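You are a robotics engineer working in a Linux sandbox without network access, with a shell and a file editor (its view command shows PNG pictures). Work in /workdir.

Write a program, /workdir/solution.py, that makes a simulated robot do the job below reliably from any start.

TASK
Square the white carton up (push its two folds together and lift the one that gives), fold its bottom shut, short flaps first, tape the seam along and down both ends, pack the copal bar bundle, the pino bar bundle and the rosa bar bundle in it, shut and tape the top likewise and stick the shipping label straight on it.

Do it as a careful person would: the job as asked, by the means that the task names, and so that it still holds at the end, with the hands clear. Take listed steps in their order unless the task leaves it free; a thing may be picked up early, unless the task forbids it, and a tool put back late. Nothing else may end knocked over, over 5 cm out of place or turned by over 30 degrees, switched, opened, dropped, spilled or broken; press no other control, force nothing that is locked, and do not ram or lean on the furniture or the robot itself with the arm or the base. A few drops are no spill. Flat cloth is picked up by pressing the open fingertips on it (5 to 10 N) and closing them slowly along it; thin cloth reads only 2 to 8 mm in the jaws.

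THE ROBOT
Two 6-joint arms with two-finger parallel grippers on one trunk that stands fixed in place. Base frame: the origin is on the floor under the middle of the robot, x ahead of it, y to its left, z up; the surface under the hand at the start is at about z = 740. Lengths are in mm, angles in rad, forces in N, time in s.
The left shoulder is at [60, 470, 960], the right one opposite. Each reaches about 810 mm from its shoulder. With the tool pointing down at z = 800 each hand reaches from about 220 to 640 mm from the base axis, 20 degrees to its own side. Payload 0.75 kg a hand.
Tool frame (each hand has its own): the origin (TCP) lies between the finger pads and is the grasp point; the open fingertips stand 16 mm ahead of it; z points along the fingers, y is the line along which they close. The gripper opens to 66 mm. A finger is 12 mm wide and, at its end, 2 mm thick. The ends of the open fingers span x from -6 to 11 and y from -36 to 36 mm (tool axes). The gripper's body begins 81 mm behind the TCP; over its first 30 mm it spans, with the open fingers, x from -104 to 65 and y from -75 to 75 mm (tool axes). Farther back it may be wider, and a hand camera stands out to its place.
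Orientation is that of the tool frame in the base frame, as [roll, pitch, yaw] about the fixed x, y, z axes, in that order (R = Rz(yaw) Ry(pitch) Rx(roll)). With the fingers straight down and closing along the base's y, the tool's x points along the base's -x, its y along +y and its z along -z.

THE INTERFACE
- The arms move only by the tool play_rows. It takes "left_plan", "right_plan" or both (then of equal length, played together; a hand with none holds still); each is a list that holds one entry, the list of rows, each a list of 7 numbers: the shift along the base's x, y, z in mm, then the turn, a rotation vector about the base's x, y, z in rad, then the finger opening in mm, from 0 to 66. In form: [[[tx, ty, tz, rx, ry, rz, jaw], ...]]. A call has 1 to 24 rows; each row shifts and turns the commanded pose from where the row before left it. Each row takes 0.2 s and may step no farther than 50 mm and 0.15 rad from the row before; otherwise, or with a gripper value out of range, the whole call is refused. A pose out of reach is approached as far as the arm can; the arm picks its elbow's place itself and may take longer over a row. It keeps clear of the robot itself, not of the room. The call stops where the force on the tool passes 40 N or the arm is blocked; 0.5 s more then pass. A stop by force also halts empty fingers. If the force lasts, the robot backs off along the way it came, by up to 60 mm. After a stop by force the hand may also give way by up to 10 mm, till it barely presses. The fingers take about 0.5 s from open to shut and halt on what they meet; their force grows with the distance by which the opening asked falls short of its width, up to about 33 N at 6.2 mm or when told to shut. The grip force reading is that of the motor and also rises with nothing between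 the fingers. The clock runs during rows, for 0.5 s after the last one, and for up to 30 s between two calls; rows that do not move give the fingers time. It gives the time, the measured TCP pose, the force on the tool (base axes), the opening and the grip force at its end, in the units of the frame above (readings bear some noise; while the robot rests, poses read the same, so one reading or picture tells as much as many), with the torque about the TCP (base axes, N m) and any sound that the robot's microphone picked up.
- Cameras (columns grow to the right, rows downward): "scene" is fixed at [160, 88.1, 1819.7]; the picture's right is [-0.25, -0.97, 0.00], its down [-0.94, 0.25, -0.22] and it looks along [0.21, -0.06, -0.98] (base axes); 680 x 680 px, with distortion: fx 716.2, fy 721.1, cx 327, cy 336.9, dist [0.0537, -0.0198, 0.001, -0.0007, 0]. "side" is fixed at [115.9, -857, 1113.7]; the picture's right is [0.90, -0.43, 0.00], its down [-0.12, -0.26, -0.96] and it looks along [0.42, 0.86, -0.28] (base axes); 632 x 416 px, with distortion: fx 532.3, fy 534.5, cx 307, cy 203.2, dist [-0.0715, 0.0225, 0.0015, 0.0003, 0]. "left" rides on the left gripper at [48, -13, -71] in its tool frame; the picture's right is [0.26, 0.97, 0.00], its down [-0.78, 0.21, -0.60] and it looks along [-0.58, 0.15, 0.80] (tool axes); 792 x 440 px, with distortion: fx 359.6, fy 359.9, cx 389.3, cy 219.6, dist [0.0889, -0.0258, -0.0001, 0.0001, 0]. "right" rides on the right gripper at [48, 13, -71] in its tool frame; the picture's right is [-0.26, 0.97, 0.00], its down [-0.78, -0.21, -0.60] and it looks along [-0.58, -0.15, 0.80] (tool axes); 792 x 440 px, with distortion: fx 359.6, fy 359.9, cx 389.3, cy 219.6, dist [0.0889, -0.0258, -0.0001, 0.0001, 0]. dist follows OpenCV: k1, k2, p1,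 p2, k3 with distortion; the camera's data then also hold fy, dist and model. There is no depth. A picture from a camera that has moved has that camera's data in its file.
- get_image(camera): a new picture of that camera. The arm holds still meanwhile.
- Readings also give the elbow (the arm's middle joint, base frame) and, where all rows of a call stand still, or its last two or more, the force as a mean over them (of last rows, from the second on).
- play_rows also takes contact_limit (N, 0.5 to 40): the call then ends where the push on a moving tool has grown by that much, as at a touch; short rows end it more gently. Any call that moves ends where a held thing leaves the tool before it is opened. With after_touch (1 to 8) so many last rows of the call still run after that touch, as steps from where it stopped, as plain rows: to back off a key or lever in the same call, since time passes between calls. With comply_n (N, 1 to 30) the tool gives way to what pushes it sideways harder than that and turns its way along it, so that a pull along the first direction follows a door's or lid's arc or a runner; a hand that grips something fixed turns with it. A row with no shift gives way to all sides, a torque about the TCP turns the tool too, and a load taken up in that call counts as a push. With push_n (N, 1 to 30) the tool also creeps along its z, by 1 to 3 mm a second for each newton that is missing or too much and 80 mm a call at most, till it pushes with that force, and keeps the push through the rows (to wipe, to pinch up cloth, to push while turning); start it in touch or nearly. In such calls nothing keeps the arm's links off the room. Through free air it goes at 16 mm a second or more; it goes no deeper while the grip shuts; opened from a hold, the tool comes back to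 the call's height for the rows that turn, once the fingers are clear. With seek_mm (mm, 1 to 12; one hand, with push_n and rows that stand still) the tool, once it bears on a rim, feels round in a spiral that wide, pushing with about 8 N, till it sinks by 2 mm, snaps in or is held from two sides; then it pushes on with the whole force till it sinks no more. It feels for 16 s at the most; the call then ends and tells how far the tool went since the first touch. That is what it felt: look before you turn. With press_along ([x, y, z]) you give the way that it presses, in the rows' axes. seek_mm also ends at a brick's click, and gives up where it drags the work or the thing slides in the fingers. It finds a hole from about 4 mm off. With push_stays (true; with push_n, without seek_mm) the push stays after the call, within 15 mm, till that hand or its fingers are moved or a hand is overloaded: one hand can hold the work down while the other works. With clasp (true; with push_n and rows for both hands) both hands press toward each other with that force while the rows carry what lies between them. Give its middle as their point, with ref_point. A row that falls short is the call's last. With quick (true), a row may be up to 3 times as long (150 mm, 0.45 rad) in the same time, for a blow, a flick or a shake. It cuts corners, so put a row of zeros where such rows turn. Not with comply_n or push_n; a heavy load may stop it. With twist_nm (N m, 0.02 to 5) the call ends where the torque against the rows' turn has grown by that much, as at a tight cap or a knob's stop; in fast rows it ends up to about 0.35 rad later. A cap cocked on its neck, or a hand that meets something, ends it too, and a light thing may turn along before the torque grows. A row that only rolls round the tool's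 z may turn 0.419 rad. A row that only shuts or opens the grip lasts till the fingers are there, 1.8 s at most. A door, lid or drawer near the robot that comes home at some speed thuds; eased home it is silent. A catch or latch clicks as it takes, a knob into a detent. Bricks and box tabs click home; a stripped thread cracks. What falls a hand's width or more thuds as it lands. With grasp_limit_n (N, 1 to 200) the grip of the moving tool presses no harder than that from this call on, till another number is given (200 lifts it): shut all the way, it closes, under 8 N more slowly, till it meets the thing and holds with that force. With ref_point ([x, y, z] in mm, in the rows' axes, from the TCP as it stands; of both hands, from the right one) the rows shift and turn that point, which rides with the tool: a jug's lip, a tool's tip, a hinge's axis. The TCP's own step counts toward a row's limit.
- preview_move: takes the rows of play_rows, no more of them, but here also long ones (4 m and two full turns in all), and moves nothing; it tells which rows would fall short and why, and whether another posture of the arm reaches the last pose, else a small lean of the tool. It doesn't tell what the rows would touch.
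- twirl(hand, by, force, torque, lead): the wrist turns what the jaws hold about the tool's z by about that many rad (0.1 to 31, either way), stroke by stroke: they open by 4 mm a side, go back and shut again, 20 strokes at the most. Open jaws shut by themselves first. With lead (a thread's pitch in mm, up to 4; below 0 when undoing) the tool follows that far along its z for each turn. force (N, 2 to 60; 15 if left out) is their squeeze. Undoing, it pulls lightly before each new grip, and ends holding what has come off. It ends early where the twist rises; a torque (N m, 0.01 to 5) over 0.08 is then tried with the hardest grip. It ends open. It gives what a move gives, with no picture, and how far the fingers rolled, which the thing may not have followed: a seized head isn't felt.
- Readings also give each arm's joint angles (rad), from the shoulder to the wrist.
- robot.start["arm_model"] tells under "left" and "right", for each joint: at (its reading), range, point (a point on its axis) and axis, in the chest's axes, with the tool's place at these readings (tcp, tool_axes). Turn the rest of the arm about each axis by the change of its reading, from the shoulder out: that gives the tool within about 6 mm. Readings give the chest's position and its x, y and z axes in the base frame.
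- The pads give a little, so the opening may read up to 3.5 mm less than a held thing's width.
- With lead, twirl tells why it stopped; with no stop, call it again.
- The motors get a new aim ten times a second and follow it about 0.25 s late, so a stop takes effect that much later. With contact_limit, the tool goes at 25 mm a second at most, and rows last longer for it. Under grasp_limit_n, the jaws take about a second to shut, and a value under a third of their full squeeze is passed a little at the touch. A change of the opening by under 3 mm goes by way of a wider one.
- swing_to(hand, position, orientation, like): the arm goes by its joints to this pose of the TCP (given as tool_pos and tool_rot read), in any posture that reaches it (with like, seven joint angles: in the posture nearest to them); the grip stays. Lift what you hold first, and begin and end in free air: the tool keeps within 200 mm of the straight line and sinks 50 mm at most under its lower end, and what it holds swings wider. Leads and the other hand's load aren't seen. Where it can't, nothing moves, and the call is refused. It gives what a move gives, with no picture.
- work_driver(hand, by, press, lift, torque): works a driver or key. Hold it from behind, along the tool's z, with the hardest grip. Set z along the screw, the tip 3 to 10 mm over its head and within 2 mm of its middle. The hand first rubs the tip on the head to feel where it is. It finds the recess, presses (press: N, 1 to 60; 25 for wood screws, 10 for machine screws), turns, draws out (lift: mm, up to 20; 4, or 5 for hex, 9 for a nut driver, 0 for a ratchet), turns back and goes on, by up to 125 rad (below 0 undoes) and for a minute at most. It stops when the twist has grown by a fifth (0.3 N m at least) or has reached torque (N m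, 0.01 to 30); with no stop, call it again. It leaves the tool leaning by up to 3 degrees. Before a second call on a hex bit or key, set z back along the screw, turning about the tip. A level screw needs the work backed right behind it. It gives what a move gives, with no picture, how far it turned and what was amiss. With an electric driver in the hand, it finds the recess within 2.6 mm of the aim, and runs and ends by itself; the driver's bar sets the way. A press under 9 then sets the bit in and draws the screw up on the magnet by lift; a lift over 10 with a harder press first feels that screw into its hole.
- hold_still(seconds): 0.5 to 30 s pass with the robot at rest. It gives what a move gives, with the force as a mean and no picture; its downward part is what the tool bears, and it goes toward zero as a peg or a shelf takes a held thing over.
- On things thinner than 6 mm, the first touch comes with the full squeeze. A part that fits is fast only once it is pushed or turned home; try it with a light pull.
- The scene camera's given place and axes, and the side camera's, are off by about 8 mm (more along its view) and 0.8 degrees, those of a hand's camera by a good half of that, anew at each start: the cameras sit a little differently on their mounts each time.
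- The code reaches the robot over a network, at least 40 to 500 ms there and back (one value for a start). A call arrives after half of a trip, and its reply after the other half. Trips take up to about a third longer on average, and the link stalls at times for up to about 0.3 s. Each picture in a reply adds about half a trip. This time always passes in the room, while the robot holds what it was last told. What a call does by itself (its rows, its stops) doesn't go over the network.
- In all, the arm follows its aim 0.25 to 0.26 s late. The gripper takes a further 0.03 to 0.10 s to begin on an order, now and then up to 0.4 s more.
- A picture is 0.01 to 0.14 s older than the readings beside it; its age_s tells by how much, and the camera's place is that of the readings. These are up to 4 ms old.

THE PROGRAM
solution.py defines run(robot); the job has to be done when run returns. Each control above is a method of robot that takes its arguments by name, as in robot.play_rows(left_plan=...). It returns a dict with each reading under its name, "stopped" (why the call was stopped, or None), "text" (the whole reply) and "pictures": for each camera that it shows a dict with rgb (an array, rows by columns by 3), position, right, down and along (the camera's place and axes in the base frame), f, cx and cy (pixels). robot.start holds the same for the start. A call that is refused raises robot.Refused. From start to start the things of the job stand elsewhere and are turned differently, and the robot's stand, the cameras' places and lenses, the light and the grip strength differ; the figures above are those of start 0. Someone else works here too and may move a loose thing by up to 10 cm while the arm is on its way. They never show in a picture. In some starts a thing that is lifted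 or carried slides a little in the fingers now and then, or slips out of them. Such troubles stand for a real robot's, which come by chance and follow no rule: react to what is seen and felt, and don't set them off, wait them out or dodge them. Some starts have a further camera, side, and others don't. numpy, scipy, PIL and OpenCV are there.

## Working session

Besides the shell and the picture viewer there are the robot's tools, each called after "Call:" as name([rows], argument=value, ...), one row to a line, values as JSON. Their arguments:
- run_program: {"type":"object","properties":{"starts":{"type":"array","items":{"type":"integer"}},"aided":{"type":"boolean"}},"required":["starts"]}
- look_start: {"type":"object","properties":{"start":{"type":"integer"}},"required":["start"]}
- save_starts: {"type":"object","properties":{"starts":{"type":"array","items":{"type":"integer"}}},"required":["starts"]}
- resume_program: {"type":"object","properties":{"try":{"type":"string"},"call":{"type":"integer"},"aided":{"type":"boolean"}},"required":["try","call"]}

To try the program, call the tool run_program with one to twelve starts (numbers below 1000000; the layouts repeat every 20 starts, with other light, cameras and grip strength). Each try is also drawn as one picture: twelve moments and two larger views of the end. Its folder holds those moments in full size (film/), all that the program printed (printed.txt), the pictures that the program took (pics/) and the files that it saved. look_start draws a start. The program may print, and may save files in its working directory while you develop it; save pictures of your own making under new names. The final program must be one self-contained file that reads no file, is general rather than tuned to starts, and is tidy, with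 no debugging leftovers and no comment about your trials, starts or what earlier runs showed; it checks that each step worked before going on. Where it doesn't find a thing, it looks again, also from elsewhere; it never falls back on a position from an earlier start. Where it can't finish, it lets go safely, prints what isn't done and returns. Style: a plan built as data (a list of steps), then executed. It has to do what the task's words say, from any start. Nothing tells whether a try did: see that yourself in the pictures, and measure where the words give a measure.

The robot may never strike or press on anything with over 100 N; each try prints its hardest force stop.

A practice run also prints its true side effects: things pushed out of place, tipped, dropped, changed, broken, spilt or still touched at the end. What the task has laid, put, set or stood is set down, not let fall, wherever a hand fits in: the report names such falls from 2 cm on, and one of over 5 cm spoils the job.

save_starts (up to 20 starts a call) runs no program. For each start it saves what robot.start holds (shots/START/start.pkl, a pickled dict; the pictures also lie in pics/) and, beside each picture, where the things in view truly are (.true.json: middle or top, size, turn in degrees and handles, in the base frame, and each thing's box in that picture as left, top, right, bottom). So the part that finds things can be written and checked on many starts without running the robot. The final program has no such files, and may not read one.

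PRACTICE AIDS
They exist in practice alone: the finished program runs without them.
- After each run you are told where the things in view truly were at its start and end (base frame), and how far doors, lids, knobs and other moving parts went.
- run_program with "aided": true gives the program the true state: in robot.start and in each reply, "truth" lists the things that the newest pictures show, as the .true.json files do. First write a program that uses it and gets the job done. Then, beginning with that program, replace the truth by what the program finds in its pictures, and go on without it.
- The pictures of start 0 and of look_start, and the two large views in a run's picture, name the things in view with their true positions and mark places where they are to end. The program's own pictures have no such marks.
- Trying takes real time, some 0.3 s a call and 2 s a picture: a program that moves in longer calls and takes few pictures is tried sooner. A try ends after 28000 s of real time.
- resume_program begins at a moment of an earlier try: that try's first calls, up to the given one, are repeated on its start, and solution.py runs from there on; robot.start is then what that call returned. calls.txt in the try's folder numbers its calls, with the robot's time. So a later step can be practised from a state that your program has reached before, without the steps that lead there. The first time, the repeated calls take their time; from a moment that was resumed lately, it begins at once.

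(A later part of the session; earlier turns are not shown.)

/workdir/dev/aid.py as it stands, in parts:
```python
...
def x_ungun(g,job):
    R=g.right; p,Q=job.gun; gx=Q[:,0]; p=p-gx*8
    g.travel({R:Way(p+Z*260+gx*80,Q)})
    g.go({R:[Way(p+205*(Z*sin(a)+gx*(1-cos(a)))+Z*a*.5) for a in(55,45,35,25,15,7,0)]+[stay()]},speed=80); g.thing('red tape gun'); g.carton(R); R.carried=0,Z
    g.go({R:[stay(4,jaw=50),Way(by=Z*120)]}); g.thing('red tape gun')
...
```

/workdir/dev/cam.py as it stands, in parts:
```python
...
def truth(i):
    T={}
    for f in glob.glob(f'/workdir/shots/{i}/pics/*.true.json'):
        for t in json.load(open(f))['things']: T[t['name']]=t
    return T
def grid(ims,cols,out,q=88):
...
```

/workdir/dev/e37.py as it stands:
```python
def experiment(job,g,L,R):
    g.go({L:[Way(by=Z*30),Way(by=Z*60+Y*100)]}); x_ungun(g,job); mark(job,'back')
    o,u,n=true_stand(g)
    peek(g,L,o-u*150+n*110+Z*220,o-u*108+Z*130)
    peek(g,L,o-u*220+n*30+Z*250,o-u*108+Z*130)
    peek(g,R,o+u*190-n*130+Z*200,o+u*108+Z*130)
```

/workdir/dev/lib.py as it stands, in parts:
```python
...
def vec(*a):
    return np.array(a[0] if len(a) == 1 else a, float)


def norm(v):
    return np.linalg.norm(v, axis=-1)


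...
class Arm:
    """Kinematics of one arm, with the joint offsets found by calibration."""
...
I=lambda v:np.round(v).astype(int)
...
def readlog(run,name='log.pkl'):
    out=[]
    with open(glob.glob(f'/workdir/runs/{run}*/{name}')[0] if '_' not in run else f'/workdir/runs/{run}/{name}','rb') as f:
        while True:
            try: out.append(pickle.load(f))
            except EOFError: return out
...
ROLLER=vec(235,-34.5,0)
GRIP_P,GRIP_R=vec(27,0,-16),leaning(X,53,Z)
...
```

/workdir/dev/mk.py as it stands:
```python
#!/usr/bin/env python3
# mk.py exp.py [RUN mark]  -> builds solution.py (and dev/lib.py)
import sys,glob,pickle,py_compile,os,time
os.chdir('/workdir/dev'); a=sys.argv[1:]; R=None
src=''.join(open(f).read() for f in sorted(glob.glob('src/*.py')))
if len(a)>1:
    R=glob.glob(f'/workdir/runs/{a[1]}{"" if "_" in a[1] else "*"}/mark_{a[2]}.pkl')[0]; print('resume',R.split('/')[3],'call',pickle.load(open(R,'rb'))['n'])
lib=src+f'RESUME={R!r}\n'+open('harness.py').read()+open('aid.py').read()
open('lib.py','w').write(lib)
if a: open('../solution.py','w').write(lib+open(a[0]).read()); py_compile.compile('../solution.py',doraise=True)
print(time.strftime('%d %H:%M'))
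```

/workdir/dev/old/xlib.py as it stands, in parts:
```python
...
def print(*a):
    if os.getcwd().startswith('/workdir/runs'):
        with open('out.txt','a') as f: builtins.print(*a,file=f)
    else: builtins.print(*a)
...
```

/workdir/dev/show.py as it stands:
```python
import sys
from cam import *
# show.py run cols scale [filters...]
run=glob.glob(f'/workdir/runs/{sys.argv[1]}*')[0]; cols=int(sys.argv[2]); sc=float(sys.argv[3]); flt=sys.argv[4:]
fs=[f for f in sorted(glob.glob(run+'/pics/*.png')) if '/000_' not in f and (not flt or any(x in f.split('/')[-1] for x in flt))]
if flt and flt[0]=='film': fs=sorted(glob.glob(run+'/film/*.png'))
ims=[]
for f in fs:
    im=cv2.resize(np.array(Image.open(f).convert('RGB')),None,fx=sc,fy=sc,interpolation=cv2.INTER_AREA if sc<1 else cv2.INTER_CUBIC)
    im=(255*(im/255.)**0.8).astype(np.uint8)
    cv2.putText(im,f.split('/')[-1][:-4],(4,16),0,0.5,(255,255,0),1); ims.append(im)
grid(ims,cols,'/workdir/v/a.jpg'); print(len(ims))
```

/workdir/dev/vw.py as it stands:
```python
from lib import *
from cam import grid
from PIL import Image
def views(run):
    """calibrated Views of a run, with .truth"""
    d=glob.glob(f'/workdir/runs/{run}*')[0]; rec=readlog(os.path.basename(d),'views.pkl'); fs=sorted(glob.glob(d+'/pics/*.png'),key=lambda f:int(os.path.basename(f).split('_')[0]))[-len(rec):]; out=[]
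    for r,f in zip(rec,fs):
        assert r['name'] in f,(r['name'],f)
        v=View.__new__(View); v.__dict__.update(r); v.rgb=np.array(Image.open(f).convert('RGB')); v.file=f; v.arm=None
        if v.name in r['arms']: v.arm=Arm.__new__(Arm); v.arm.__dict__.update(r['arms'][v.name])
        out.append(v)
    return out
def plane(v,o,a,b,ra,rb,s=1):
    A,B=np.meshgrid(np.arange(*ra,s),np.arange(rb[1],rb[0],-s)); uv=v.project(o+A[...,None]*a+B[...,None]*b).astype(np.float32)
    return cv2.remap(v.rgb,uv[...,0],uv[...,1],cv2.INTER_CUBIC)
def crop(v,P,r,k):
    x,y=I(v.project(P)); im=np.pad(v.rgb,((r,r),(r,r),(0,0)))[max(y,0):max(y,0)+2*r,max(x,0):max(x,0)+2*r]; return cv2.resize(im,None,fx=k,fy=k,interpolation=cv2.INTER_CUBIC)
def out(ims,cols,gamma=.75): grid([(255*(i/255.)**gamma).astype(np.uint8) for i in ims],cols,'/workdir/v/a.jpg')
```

View /workdir/start0/pics/000_scene.png

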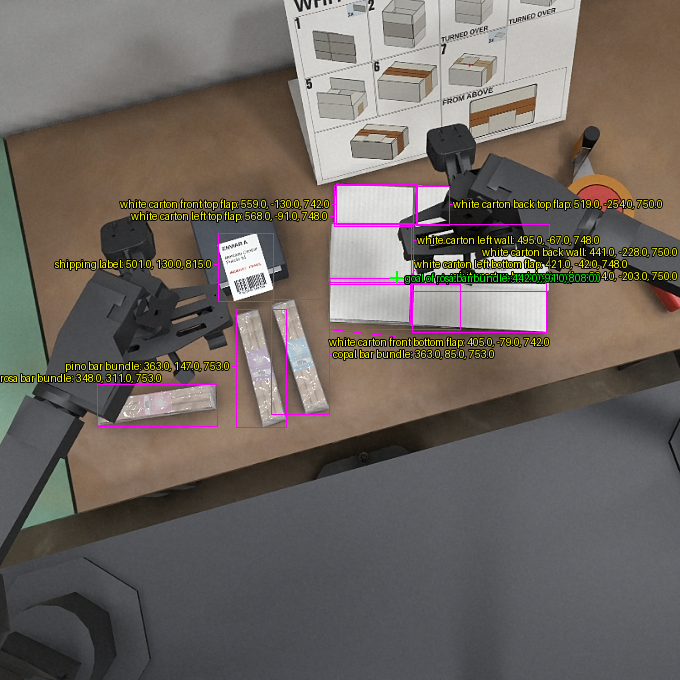

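View /workdir/start0/pics/000_side.png

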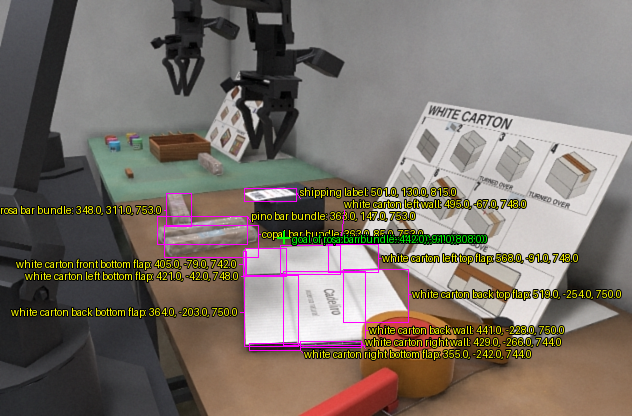

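```bash
cd /workdir/dev; sed -i 's/R=g.right; p,Q=job.gun; gx=Q\[:,0\]; p=p-gx\*8/R=g.right; p,Q=job.gun; Q=turn(Z,np.sign(R.ik(p,Q)[5])*4)@Q; gx=Q[:,0]; p=p-gx*8/' aid.py; ./mk.py e37.py 036 cut; ST=375,-140,-33 python3 dry.py 4; cat ../runs/036_start4/out.txt | cut -c1-200
```

```text
resume 036_start4 call 177
23 00:18
== back call 182 t=17 real=0
time 38
    red tape gun {'centre': [476.5, -477.0, 769.0], 'yaw': -3.0, 'tilt': 0, 'foot_top_z': [740.0, 798.0], 'handles': [[381.5, -488.0, 769.0]]} 
    red tape gun {'centre': [476.5, -476.0, 769.0], 'yaw': -3.0, 'tilt': 0, 'foot_top_z': [740.0, 798.0], 'handles': [[381.5, -488.0, 769.0]]} 
 gun [array([ 2, -2, -8]), array([93, 16, 11])] w 21.7
 gun [array([ 4,  3, -3]), array([97, 21, -3])] w 21.7
 gun [array([ 3,  3, -2]), array([96, 21, -1])] w 21.7
grip [ 26.3  -3.6 -12.8] 53
#154 roller[-137    0  -53] true[-138    1  -54] w21.7 F[ 0  1 -3] L[-3  2 10] box[ 375 -140  854] y143 k-90 wall 90 bot(91 89 89 90) top(- 0 -1 -)
#155 roller[-120    0  -50] true[-124    1  -51] w21.7 F[-5  4 -4] L[-2  1 11] box[ 375 -140  854] y143 k-90 wall 90 bot(91 89 89 90) top(- 0 -1 -)
#156 roller[-113    3   12] true[-116    3   11] w21.7 F[ 3 -5 -7] L[-3  1  9] box[ 374 -140  854] y143 k-90 wall 90 bot(91 89 89 90) top(- 0 -1 -)
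   heard rip
#157 roller[-104    1   13] true[-107    0   11] w21.7 F[-4  4  3] L[-3  1  8] box[ 374 -140  854] y143 k-90 wall 90 bot(91 90 90 90) top(- 0 -1 -)
   heard rip
#159 roller[-42   3  13] true[-44   3  12] w21.7 F[-1  0  4] L[-4  0  9] box[ 374 -140  854] y143 k-90 wall 90 bot(91 90 90 90) top(- 0 -1 -)
#160  l[394 -83 910] e[3 1 2] F[-1  0 10] box[ 374 -140  854] y143 k-90 wall 90 bot(91 90 90 90) top(- 0 -1 -)
   heard rip, rip, rip, rip
#161 roller[98  3 14] true[97  0 13] w21.7 F[-1 -3  1] L[-1  0 11] box[ 374 -139  854] y144 k-90 wall 90 bot(91 90 90 90) top(- 0 -1 -)
#162 roller[98  3 16] true[95  0 13] w21.7 F[-3 -3  1] L[ 0  0 11] box[ 375 -139  854] y144 k-90 wall 90 bot(91 90 90 90) top(- 0 -1 -)
   heard rip
#163 roller[122   6  -6] true[118  -3  -7] w21.7 F[ 7 -2  7] L[ 0  1 10] box[ 377 -138  854] y144 k-90 wall 90 bot(91 90 90 90) top(- 0 0 -)
#164 roller[116  10 -24] true[101  -4  -8] w23.0 F[10 -1 13] L[-1 -1 11] box[ 393 -145  854] y146 k-90 wall 90 bot(91 90 90 90) top(- 0 1 -)
== down call 165 t=326 real=117
#166 roller[121  16 -15] true[99 -1 -4] w23.0 F[ 9  3 15] L[-1  0 10] box[ 394 -145  854] y146 k-90 wall 90 bot(91 90 90 90) top(- 0 2 -)
#168 roller[122  19  -7] true[99  1 -1] w23.1 F[ 7  2 21] L[-1  0 11] box[ 394 -145  854] y146 k-90 wall 90 bot(91 89 90 90) top(- 0 2 -)
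   heard rip
#170 roller[120  26   1] true[98  3  1] w23.0 F[ 2  3 28] L[ 0  0 10] box[ 394 -145  854] y146 k-90 wall 90 bot(91 89 90 90) top(- 0 2 -)
#172 roller[172   8 -40] true[172 -15 -40] w21.7 F[ 0  0 -4] L[ 0  0 10] box[ 394 -145  854] y146 k-90 wall 90 bot(91 89 90 90) top(- 0 2 -)
   heard snap
#174 roller[193   0  57] true[194 -23  58] w21.7 F[-2 -4 -7] L[ 0  0 12] box[ 394 -145  854] y146 k-90 wall 90 bot(91 89 90 90) top(- 0 2 -)
== cut call 177 t=340 real=145
```

Call:
resume_program(try="036_start4", call=177, aided=true)

```text
start 4: the program ran to its end; ended at 380 s after 15 calls; force stops 0; side effects: none; picture: runs/037_start4/film.png
truly, at the start (base frame, mm): white carton middle [377.0, -93.0, 742.0], turned -88.0 degrees; copal bar bundle middle [352.0, 61.0, 753.0], turned -81.0 degrees; white carton inside top [335.0, -95.0, 808.0], turned -88.0 degrees; pino bar bundle middle [299.0, 151.0, 753.0], turned -110.0 degrees; rosa bar bundle middle [296.0, 290.0, 753.0], turned 119.0 degrees; shipping label middle [471.0, 183.0, 815.0], turned -72.0 degrees; label feeder middle [507.0, 195.0, 777.0], turned -72.0 degrees; white carton left bottom flap middle [298.0, -56.0, 748.0], turned to 0.0 degrees (shut 90.0, open 0.0); white carton front bottom flap middle [296.0, -96.0, 742.0], turned to 0.0 degrees (shut 90.0, open 0.0); white carton left wall middle [376.0, -53.0, 748.0], turned to 2.0 degrees (shut 90.0, open 0.0); white carton left top flap middle [453.0, -50.0, 748.0], turned to 0.0 degrees (shut 90.0, open 0.0); white carton back bottom flap middle [302.0, -226.0, 750.0], turned to 0.0 degrees (shut 90.0, open 0.0); white carton front top flap middle [459.0, -90.0, 742.0], turned to 0.0 degrees (shut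 90.0, open 0.0); white carton back wall middle [383.0, -223.0, 750.0], turned to 178.0 degrees (shut 90.0, open 0.0); white carton right bottom flap middle [307.0, -266.0, 744.0], turned to -0.0 degrees (shut 90.0, open 0.0); white carton right wall middle [384.0, -263.0, 744.0], turned to 2.0 degrees (shut 90.0, open 0.0)
truly, at the end (base frame, mm): white carton middle [429.0, -80.0, 854.0], turned 136.0 degrees; copal bar bundle middle [352.0, 61.0, 753.0], turned -81.0 degrees; white carton inside top [383.0, -128.0, 896.0], turned 136.0 degrees; pino bar bundle middle [299.0, 151.0, 753.0], turned -110.0 degrees; rosa bar bundle middle [296.0, 290.0, 753.0], turned 119.0 degrees; shipping label middle [471.0, 183.0, 815.0], turned -72.0 degrees; white carton right bottom flap middle [329.0, -76.0, 900.0], turned to 87.3 degrees (shut 90.0, open 0.0); white carton left wall middle [459.0, -202.0, 854.0], turned to 89.2 degrees (shut 90.0, open 0.0); white carton left bottom flap middle [435.0, -179.0, 897.0], turned to 91.3 degrees (shut 90.0, open 0.0); white carton right wall middle [305.0, -53.0, 854.0], turned to 89.2 degrees (shut 90.0, open 0.0); white carton left top flap middle [459.0, -202.0, 777.0], turned to -0.0 degrees (shut 90.0, open 0.0); white carton front bottom flap middle [411.0, -99.0, 922.0], turned to 53.1 degrees (shut 90.0, open 0.0); white carton back bottom flap middle [353.0, -156.0, 922.0], turned to 52.8 degrees (shut 90.0, open 0.0); white carton back wall middle [335.0, -175.0, 854.0], turned to 90.8 degrees (shut 90.0, open 0.0); white carton right top flap middle [306.0, -53.0, 777.0], turned to -0.0 degrees (shut 90.0, open 0.0); white carton back top flap middle [335.0, -174.0, 773.0], turned to 1.2 degrees (shut 90.0, open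 0.0)
truly, parts that move: white carton left bottom flap turns from 90 (shut) to 0 (open) degrees: 0 at the start, 0 to 91.6 on the way, 91.3 at the end; white carton front bottom flap turns from 90 (shut) to 0 (open) degrees: 0 at the start, 0 to 90.4 on the way, 53.1 at the end; white carton left wall turns from 90 (shut) to 0 (open) degrees: 2 at the start, 2 to 89.5 on the way, 89.2 at the end; white carton left top flap turns from 90 (shut) to 0 (open) degrees: 0 at the start, 0 to 0 on the way, -0 at the end; white carton back bottom flap turns from 90 (shut) to 0 (open) degrees: 0 at the start, 0 to 90.2 on the way, 52.8 at the end; white carton front top flap turns from 90 (shut) to 0 (open) degrees: 0 at the start, -1.7 to 1.8 on the way, -0.5 at the end; white carton back wall turns from 90 (shut) to 0 (open) degrees: 178 at the start, 90.5 to 178 on the way, 90.8 at the end; white carton right bottom flap turns from 90 (shut) to 0 (open) degrees: -0 at the start, -0 to 90 on the way, 87.3 at the end
```

```bash
cd /workdir/dev; ./o 037; python3 show.py 037 2 0.8
```

```text
00:22
--- 037_start4
 heard thud
 red tape gun {'centre': [569.5,-94.0,769.0],'yaw': 97.0,'tilt': 0,'foot_top_z': [740.0,798.0],'handles': [[598.5,-184.0,769.0]]} OLD
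#181 r[421 -497 744] e[18 -12 -3] F[1 0 2] box[393 -132 854] y136 k-90 wall 89 bot(91 87 53 52) top(0 0 0 -)
 red tape gun {'centre': [569.5,-94.0,769.0],'yaw': 97.0,'tilt': 0,'foot_top_z': [740.0,798.0],'handles': [[598.5,-184.0,769.0]]} OLD
== back call 182 t=357 real=164
4
```

View /workdir/v/a.jpg

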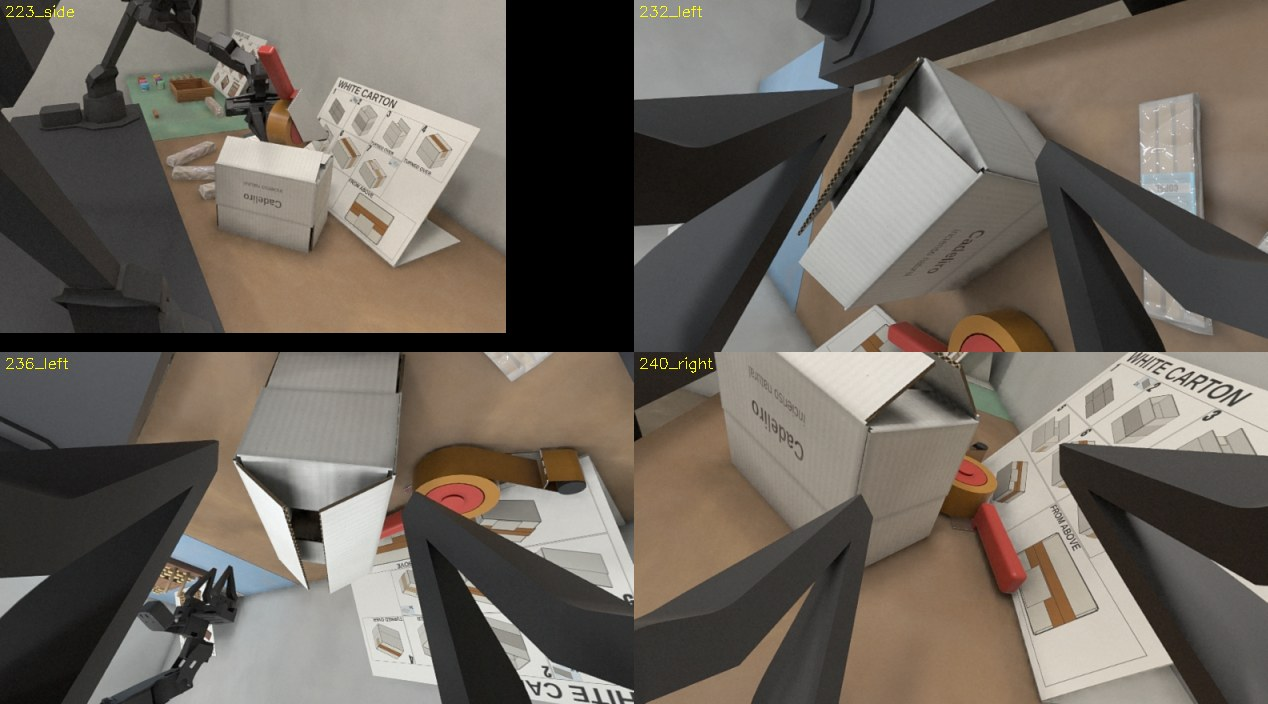

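```bash
cd /workdir/dev; ls ../runs/037_start4 ../runs/037_start4/pics | head -50; python3 show.py 037 4 0.6 film; sed -n 140,185p ../runs/037_start4/calls.txt | cut -c1-150
```

```text
../runs/037_start4:
calls.txt
film
film.png
log.pkl
mark_back.pkl
out.txt
pics
printed.txt
solution.py
views.pkl

../runs/037_start4/pics:
223_side.json
223_side.png
232_left.json
232_left.png
236_left.json
236_left.png
240_right.json
240_right.png
12
140 266.4 s get_image
141 266.8 s get_image
142 267.2 s get_image
143 272.3 s play_rows
144 272.5 s get_image
145 277.6 s play_rows
146 280.0 s play_rows
147 282.0 s play_rows
148 286.2 s play_rows
149 289.3 s play_rows
150 291.9 s play_rows
151 294.1 s play_rows
152 296.8 s play_rows
153 298.0 s play_rows
154 299.8 s play_rows
155 302.0 s play_rows
156 304.9 s play_rows
157 306.9 s play_rows
158 307.2 s get_image
159 309.6 s play_rows
160 313.2 s play_rows
161 318.1 s play_rows
162 321.1 s play_rows
163 324.1 s play_rows
164 326.0 s play_rows
165 326.3 s get_image
166 328.4 s play_rows
167 328.6 s get_image
168 330.5 s play_rows
169 330.8 s get_image
170 332.7 s play_rows
171 332.9 s get_image
172 335.0 s play_rows
173 335.3 s get_image
174 337.6 s play_rows
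175 339.6 s play_rows
176 339.8 s get_image
177 340.2 s get_image
178 342.3 s play_rows
179 348.0 s play_rows
180 349.5 s play_rows
181 354.9 s play_rows
182 357.3 s play_rows
183 360.8 s play_rows
184 362.1 s hold_still
185 362.3 s get_image
```

View /workdir/v/a.jpg

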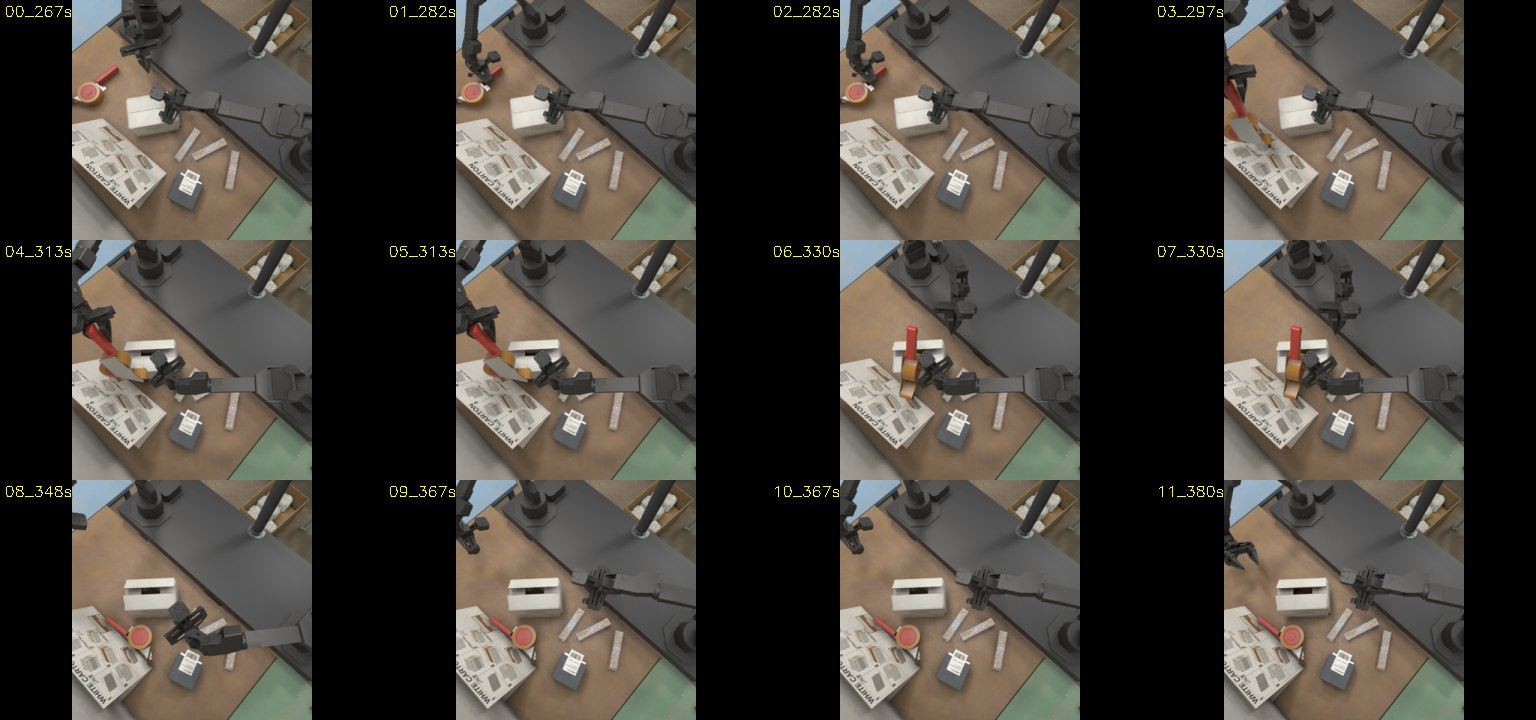

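```bash
cd /workdir/dev; ls ../runs/036_start4/film; python3 -c "
from cam import *
fs=['../runs/037_start4/film/03_297s.png','../runs/037_start4/film/04_313s.png','../runs/037_start4/film/06_330s.png']+sorted(glob.glob('../runs/036_start4/film/*.png'))[4:10:2]
grid([np.array(Image.open(f).convert('RGB')) for f in fs],3,'../v/a.jpg'); print(fs)"; python3 -c "
from lib import *
for r in readlog('036'):
    if r['n']<158: print(r['n'],r['time'],np.round(r['arms']['right']['read'],2).tolist(),r['arms']['right']['width'])"
```

```text
00_267s.png
01_282s.png
02_282s.png
03_297s.png
04_297s.png
05_313s.png
06_313s.png
07_331s.png
08_331s.png
09_340s.png
10_340s.png
11_341s.png
['../runs/037_start4/film/03_297s.png', '../runs/037_start4/film/04_313s.png', '../runs/037_start4/film/06_330s.png', '../runs/036_start4/film/04_297s.png', '../runs/036_start4/film/06_313s.png', '../runs/036_start4/film/08_331s.png']
143 272.3 [0.01, -0.11, 1.9, 0.0, 1.38, 0.03] 50.0
145 277.6 [-0.04, 0.16, 2.03, -0.0, 0.98, -3.0] 50.0
146 280.0 [-0.04, 0.43, 2.1, -0.0, 0.65, -3.0] 50.0
147 282.0 [-0.04, 0.43, 2.1, -0.0, 0.65, -3.0] 22.6
148 286.2 [-0.04, -0.02, 1.7, -0.0, 1.51, -3.0] 21.7
149 289.5 [-0.04, -0.03, 1.69, -0.0, 1.51, -1.43] 21.7
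150 292.1 [0.3, 0.12, 1.67, -0.62, 1.71, -1.05] 21.7
151 294.3 [-0.04, -0.02, 1.69, 0.01, 1.51, -1.43] 21.7
152 297.0 [0.4, 0.18, 1.21, 0.28, 1.2, -0.56] 21.7
153 298.2 [0.4, 0.18, 1.21, 0.28, 1.2, -0.56] 21.7
154 300.0 [0.32, 0.22, 1.43, 0.47, 1.05, -0.72] 21.7
155 302.2 [0.37, 0.17, 1.48, 0.45, 1.02, -0.69] 21.7
156 305.1 [0.37, 0.18, 1.27, 0.42, 1.2, -0.59] 21.7
157 307.1 [0.39, 0.14, 1.32, 0.39, 1.17, -0.56] 21.7
```

View /workdir/v/a.jpg

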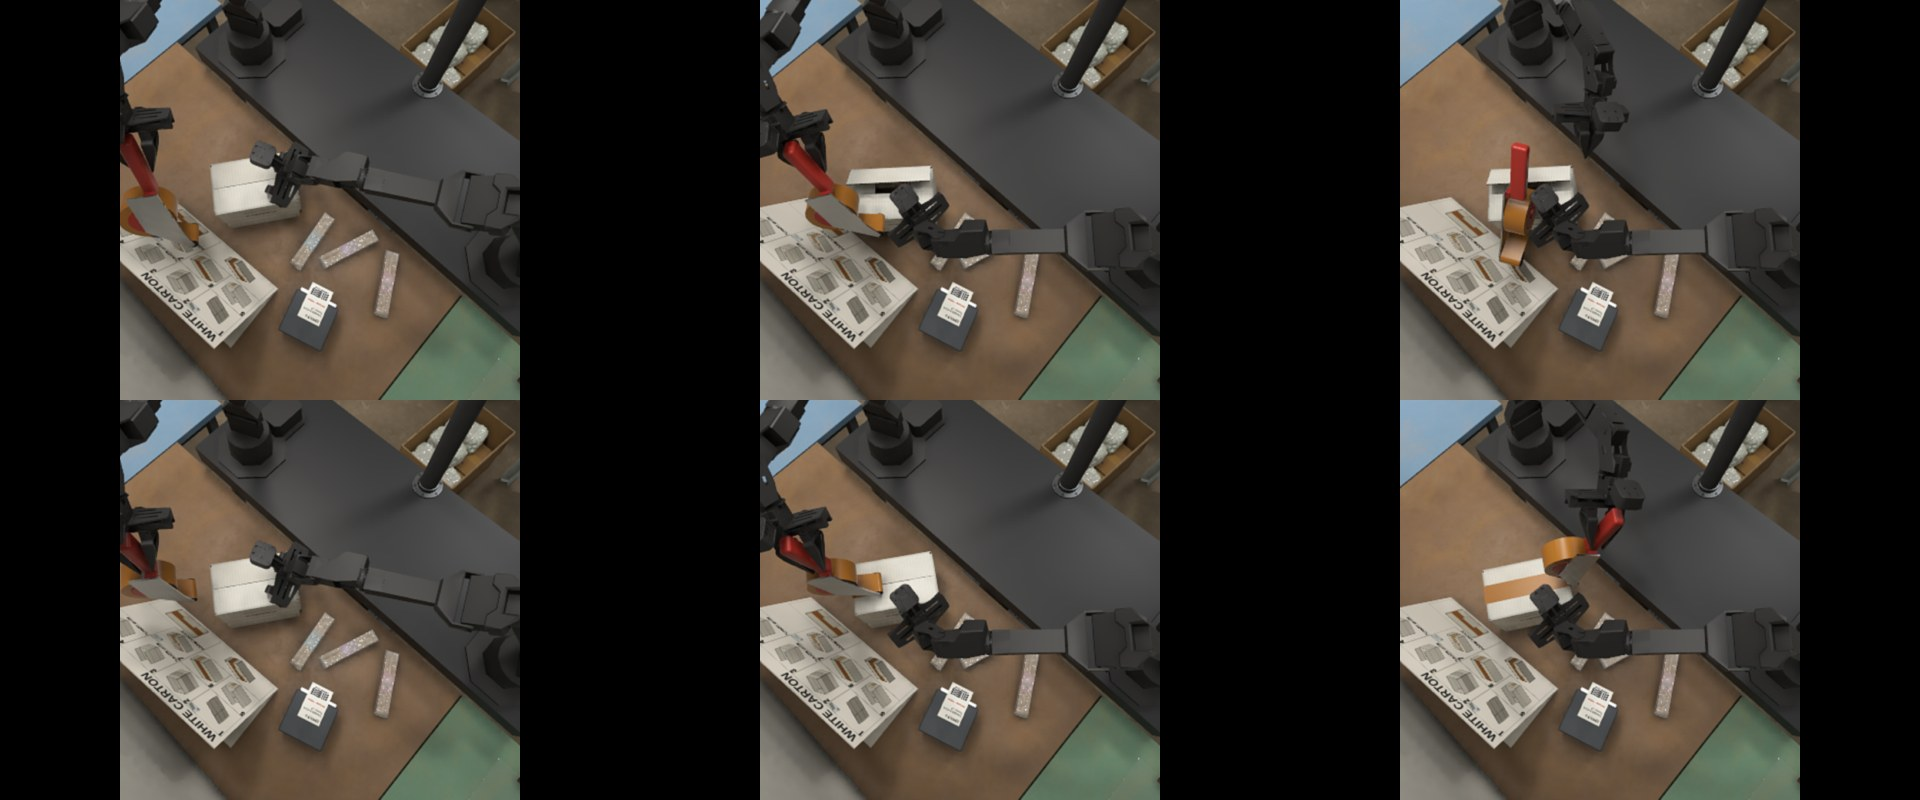

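```bash
cd /workdir/dev; cat > /tmp/a.py <<'E'
import sys; sys.path.insert(0,'/workdir/dev')
from vw import *
ims=[]
for run in('032','033','034','035','036'):
    for v in views(run):
        t=v.truth.get('red tape gun')
        if t and t['n']==v.n and t['centre'][2]>850:
            a=Arm.__new__(Arm); a.__dict__.update(v.arms['right']); p,Q=a.pose; G=Q@GRIP_R.T; P=p+G@(ROLLER-GRIP_P)
            d=norm(P-v.p); print(len(ims),run,v.n,v.name,round(d))
            if run>='034': ims.append(cv2.resize(crop(v,P+Z*25,int(75*v.K[0,0]/d),3),(300,300)))
out(ims,6)
E
python3 /tmp/a.py | tr '\n' ';'
```

```text
0 032 154 right 246;0 032 155 side 773;0 032 156 left 280;0 032 157 scene 1012;0 034 156 side 772;1 034 158 side 759;2 034 159 left 234;3 034 161 side 761;4 034 162 scene 919;5 035 157 side 763;6 035 158 left 209;7 035 160 side 769;8 035 161 left 157;9 035 164 side 804;10 035 168 side 842;11 035 170 side 844;12 035 172 side 849;13 035 174 side 851;14 035 176 side 860;15 035 177 scene 963;16 036 158 side 756;17 036 165 side 826;18 036 167 side 828;19 036 169 side 827;20 036 171 side 829;21 036 173 side 850;22 036 176 scene 917;23 036 177 side 664;
```

View /workdir/v/a.jpg

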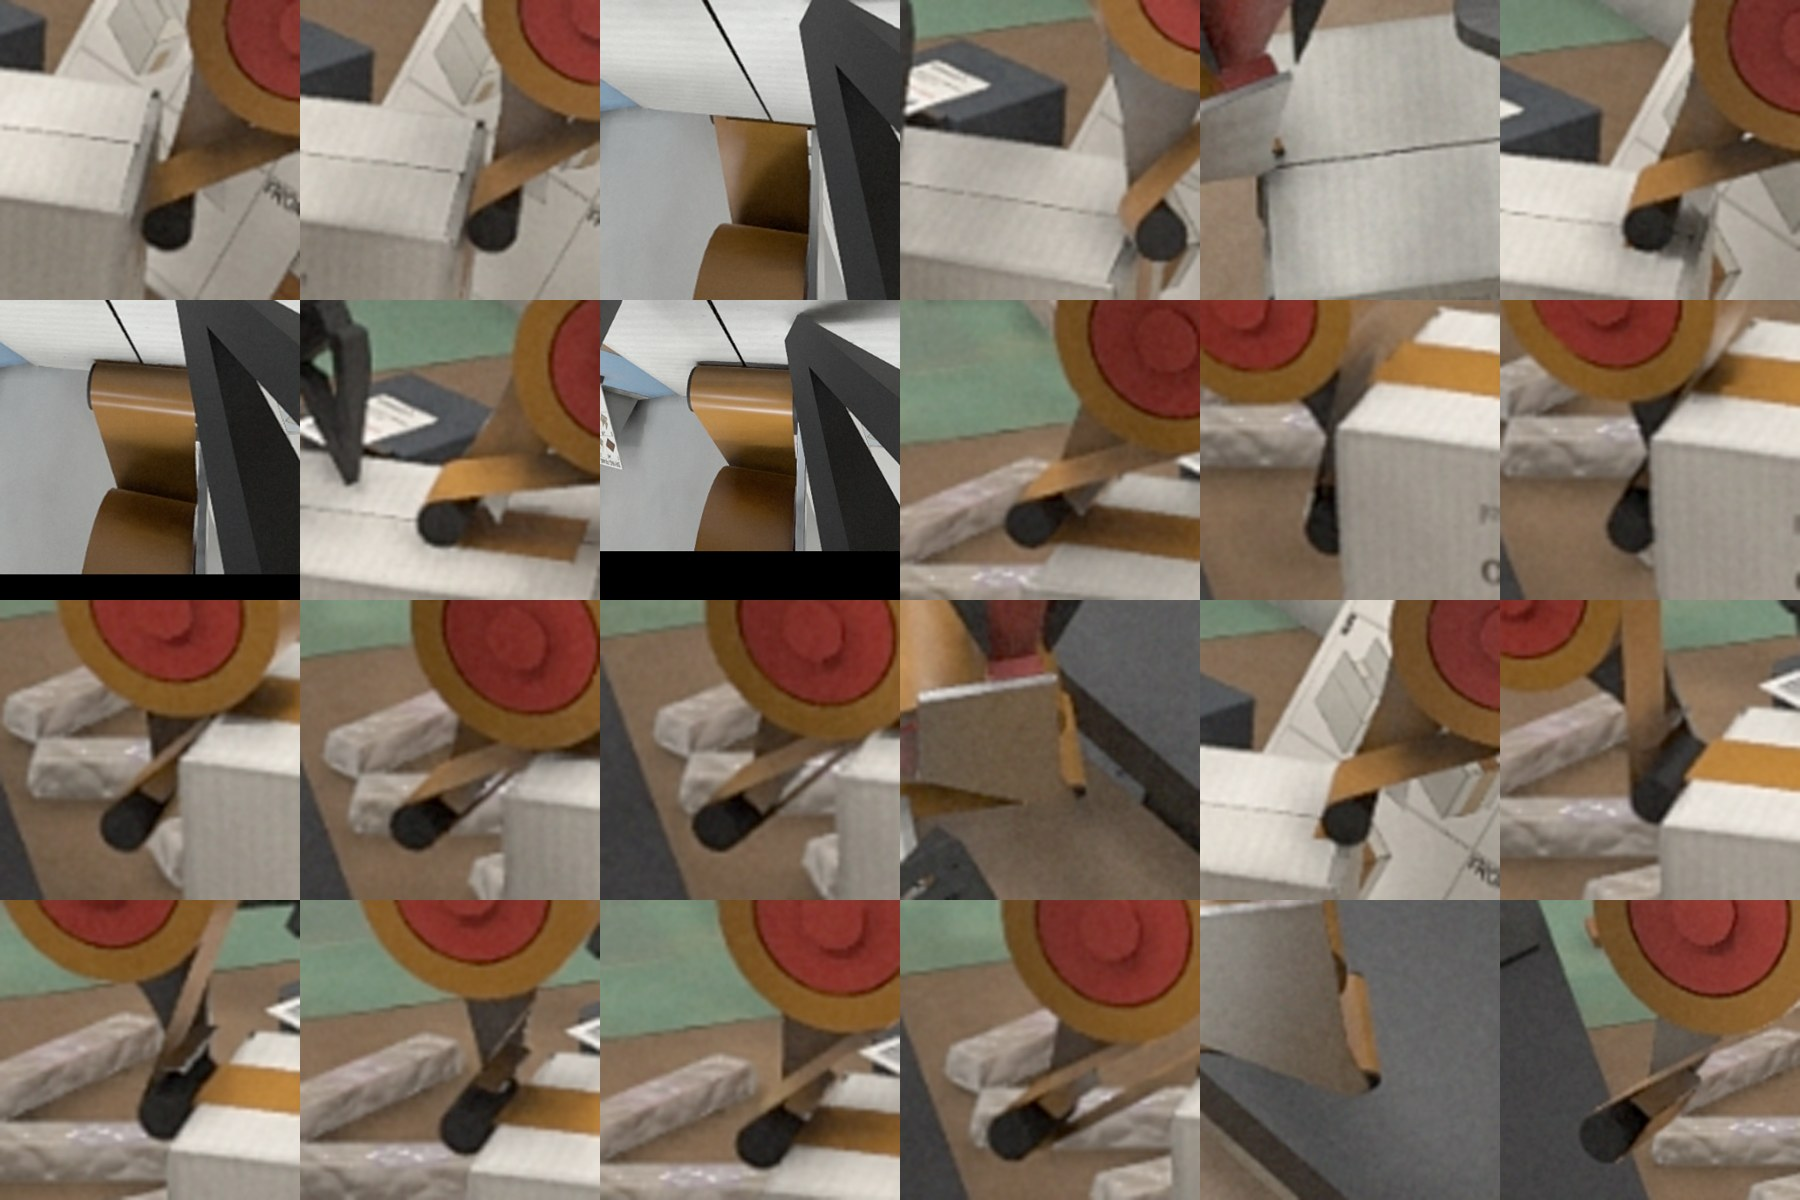

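```bash
cd /workdir/dev; ./o 035 130 | tail -22; cat > /tmp/a.py <<'E'
import sys; sys.path.insert(0,'/workdir/dev')
from vw import *
import cam
ims=[]
for run,ns in(('035',(170,172,174,176)),('036',(171,173,177))):
    for v in views(run):
        if v.n in ns: ims.append(crop(v,vec(280,-75,890),55,4))
v=views('037')[1]; ims.append(cv2.resize(v.rgb[90:230,600:740],(440,440),interpolation=cv2.INTER_CUBIC))
out(ims,4)
for i in range(20):
    T=cam.truth(i); t=T.get('red tape gun'); c=T['white carton']
    print(i,I(vec(c['centre'][:2])),c['yaw'],'gun',t and (I(vec(t['handles'][0][:2])),t['yaw']),[ (k[:4],*I(vec(b['centre'][:2])).tolist(),int(b['yaw'])) for k,b in T.items() if 'bundle' in k or 'feeder' in k])
E
python3 /tmp/a.py
```

```text
 gun [array([-2,-1,-1]),array([91,17,8])] w 21.7
grip [27.1 7. -16.1] 53
#153 roller[-136 -2 -64] true[-139 -3 -65] w21.7 F[-1 0 -1] L[-3 1 10] box[364 -136 854] y143 k-90 wall 90 bot(91 89 89 90) top(- 
#154 roller[-131 -3 -62] true[-134 -4 -63] w21.7 F[-7 4 -2] L[-1 2 10] box[363 -136 854] y143 k-90 wall 90 bot(91 89 89 90) top(- 
#155 roller[-114 4 24] true[-119 2 21] w21.7 F[2 -3 -8] L[-2 0 10] box[363 -136 854] y143 k-90 wall 90 bot(91 89 90 90) top(- 0 -1
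 heard rip
#156 roller[-93 6 18] true[-96 3 16] w21.7 F[1 -3 1] L[-3 1 7] box[363 -136 854] y143 k-90 wall 90 bot(91 90 90 90) top(- 0 -1 -)
 heard rip
#159 roller[-39 5 17] true[-41 2 12] w21.7 F[-1 1 5] L[-2 0 9] box[363 -136 854] y143 k-90 wall 90 bot(91 90 90 90) top(- 0 -1 -)
== half call 161 t=309 real=77
#162 l[384 -79 910] e[3 1 2] F[0 -1 7] box[363 -136 854] y143 k-90 wall 90 bot(91 90 90 90) top(- 0 -1 -)
 heard rip,rip,rip
#163 roller[103 2 15] true[104 -2 14] w21.7 F[1 -1 -6] L[-1 -1 11] box[364 -135 854] y143 k-90 wall 90 bot(91 90 90 90) top(- 0 0 
 heard rip
#165 roller[111 -1 5] true[112 -7 9] w21.7 F[-2 -4 -6] L[0 0 12] box[365 -134 854] y143 k-90 wall 90 bot(91 90 90 90) top(- 0 1 -)
#166 roller[117 0 -22] true[120 -6 -17] w21.7 F[1 2 -3] L[1 0 11] box[365 -134 854] y143 k-90 wall 90 bot(91 90 90 90) top(- 0 1 -
#167 roller[118 -2 -66] true[119 -7 -61] w21.7 F[1 1 -2] L[0 0 11] box[365 -134 854] y143 k-90 wall 90 bot(91 90 90 90) top(- 0 1 
== down call 168 t=328 real=113
#169 roller[123 0 -63] true[125 -6 -61] w21.7 F[6 3 -2] L[-1 -1 10] box[365 -134 854] y143 k-90 wall 90 bot(91 90 90 90) top(- 0 1
#171 roller[138 3 -56] true[140 -4 -56] w21.7 F[8 3 3] L[-1 0 11] box[365 -134 854] y143 k-90 wall 90 bot(91 89 90 90) top(- 0 1 -
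#173 roller[150 9 -42] true[154 -2 -43] w21.8 F[8 2 8] L[0 -1 10] box[365 -134 854] y143 k-90 wall 90 bot(91 89 90 90) top(- 0 1 -
#175 roller[166 6 -54] true[170 -3 -55] w21.8 F[1 -3 1] L[1 -1 11] box[365 -134 854] y143 k-90 wall 90 bot(91 89 90 90) top(- 0 1 
0 [ 482 -105] -108.0 gun None [('copa', 363, 85, -87), ('pino', 363, 147, -90), ('rosa', 348, 311, 173)]
1 [ 391 -101] -114.0 gun None [('copa', 405, 73, -89), ('pino', 351, 158, -96), ('rosa', 362, 300, 138), ('labe', 581, 176, -104)]
2 [ 399 -104] -87.0 gun None [('copa', 290, 90, -89), ('pino', 289, 142, -90), ('rosa', 345, 267, 101)]
3 [ 261 -123] -86.0 gun None [('copa', 278, 36, -90), ('pino', 299, 100, -88), ('rosa', 351, 265, -164), ('labe', 504, 143, -52)]
4 [377 -93] -88.0 gun None [('copa', 352, 61, -81), ('pino', 299, 151, -110), ('rosa', 296, 290, 119), ('labe', 507, 195, -72)]
5 [ 458 -217] -88.0 gun None [('copa', 446, -15, -82), ('pino', 480, 94, -90), ('rosa', 429, 204, -79)]
6 [ 298 -111] -95.0 gun None [('copa', 306, 66, -93), ('pino', 328, 143, -83), ('rosa', 290, 225, -90), ('labe', 524, 187, -78)]
7 [ 430 -221] -87.0 gun None [('copa', 352, -63, -96), ('pino', 351, 29, -112), ('rosa', 345, 203, 83), ('labe', 574, 116, -81)]
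8 [ 410 -164] -118.0 gun None [('copa', 386, 20, -86), ('pino', 423, 98, -93), ('rosa', 419, 229, 135)]
9 [ 371 -207] -60.0 gun None [('copa', 370, -26, -81), ('pino', 296, 41, -91), ('rosa', 332, 183, 60), ('labe', 575, 45, -89)]
10 [293 -84] -73.0 gun None [('copa', 321, 84, -96), ('pino', 318, 175, -91), ('rosa', 381, 284, -94)]
11 [ 455 -188] -84.0 gun None [('copa', 458, 188, 104), ('pino', 346, -4, -91), ('rosa', 353, 75, -87), ('labe', 552, 28, -95)]
12 [ 446 -233] -80.0 gun None [('copa', 343, -68, -93), ('pino', 360, 3, -99), ('rosa', 330, 161, 55), ('labe', 553, -24, -79)]
13 [ 449 -223] -85.0 gun None [('copa', 340, -18, -81), ('pino', 363, 47, -90), ('rosa', 366, 208, -165)]
14 [ 423 -187] -127.0 gun None [('copa', 304, -9, -86), ('pino', 387, 62, -93), ('rosa', 384, 184, 39)]
15 [ 321 -147] -102.0 gun None [('copa', 371, 21, -90), ('pino', 362, 102, -85), ('rosa', 344, 240, 149), ('labe', 565, 161, -116)]
16 [ 384 -191] -100.0 gun None [('copa', 384, -14, -85), ('pino', 347, 69, -98), ('rosa', 360, 159, -73), ('labe', 581, 86, -106)]
17 [350 -34] -86.0 gun None [('copa', 479, 112, -94), ('pino', 376, 180, -95), ('rosa', 376, 319, -74), ('labe', 585, 228, -108)]
18 [ 342 -158] -108.0 gun None [('copa', 462, 18, -92), ('pino', 336, 107, -76), ('rosa', 352, 254, 155), ('labe', 551, 181, -94)]
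19 [ 356 -160] -124.0 gun None [('copa', 288, 9, -80), ('pino', 332, 84, -93), ('rosa', 302, 227, 26)]
```

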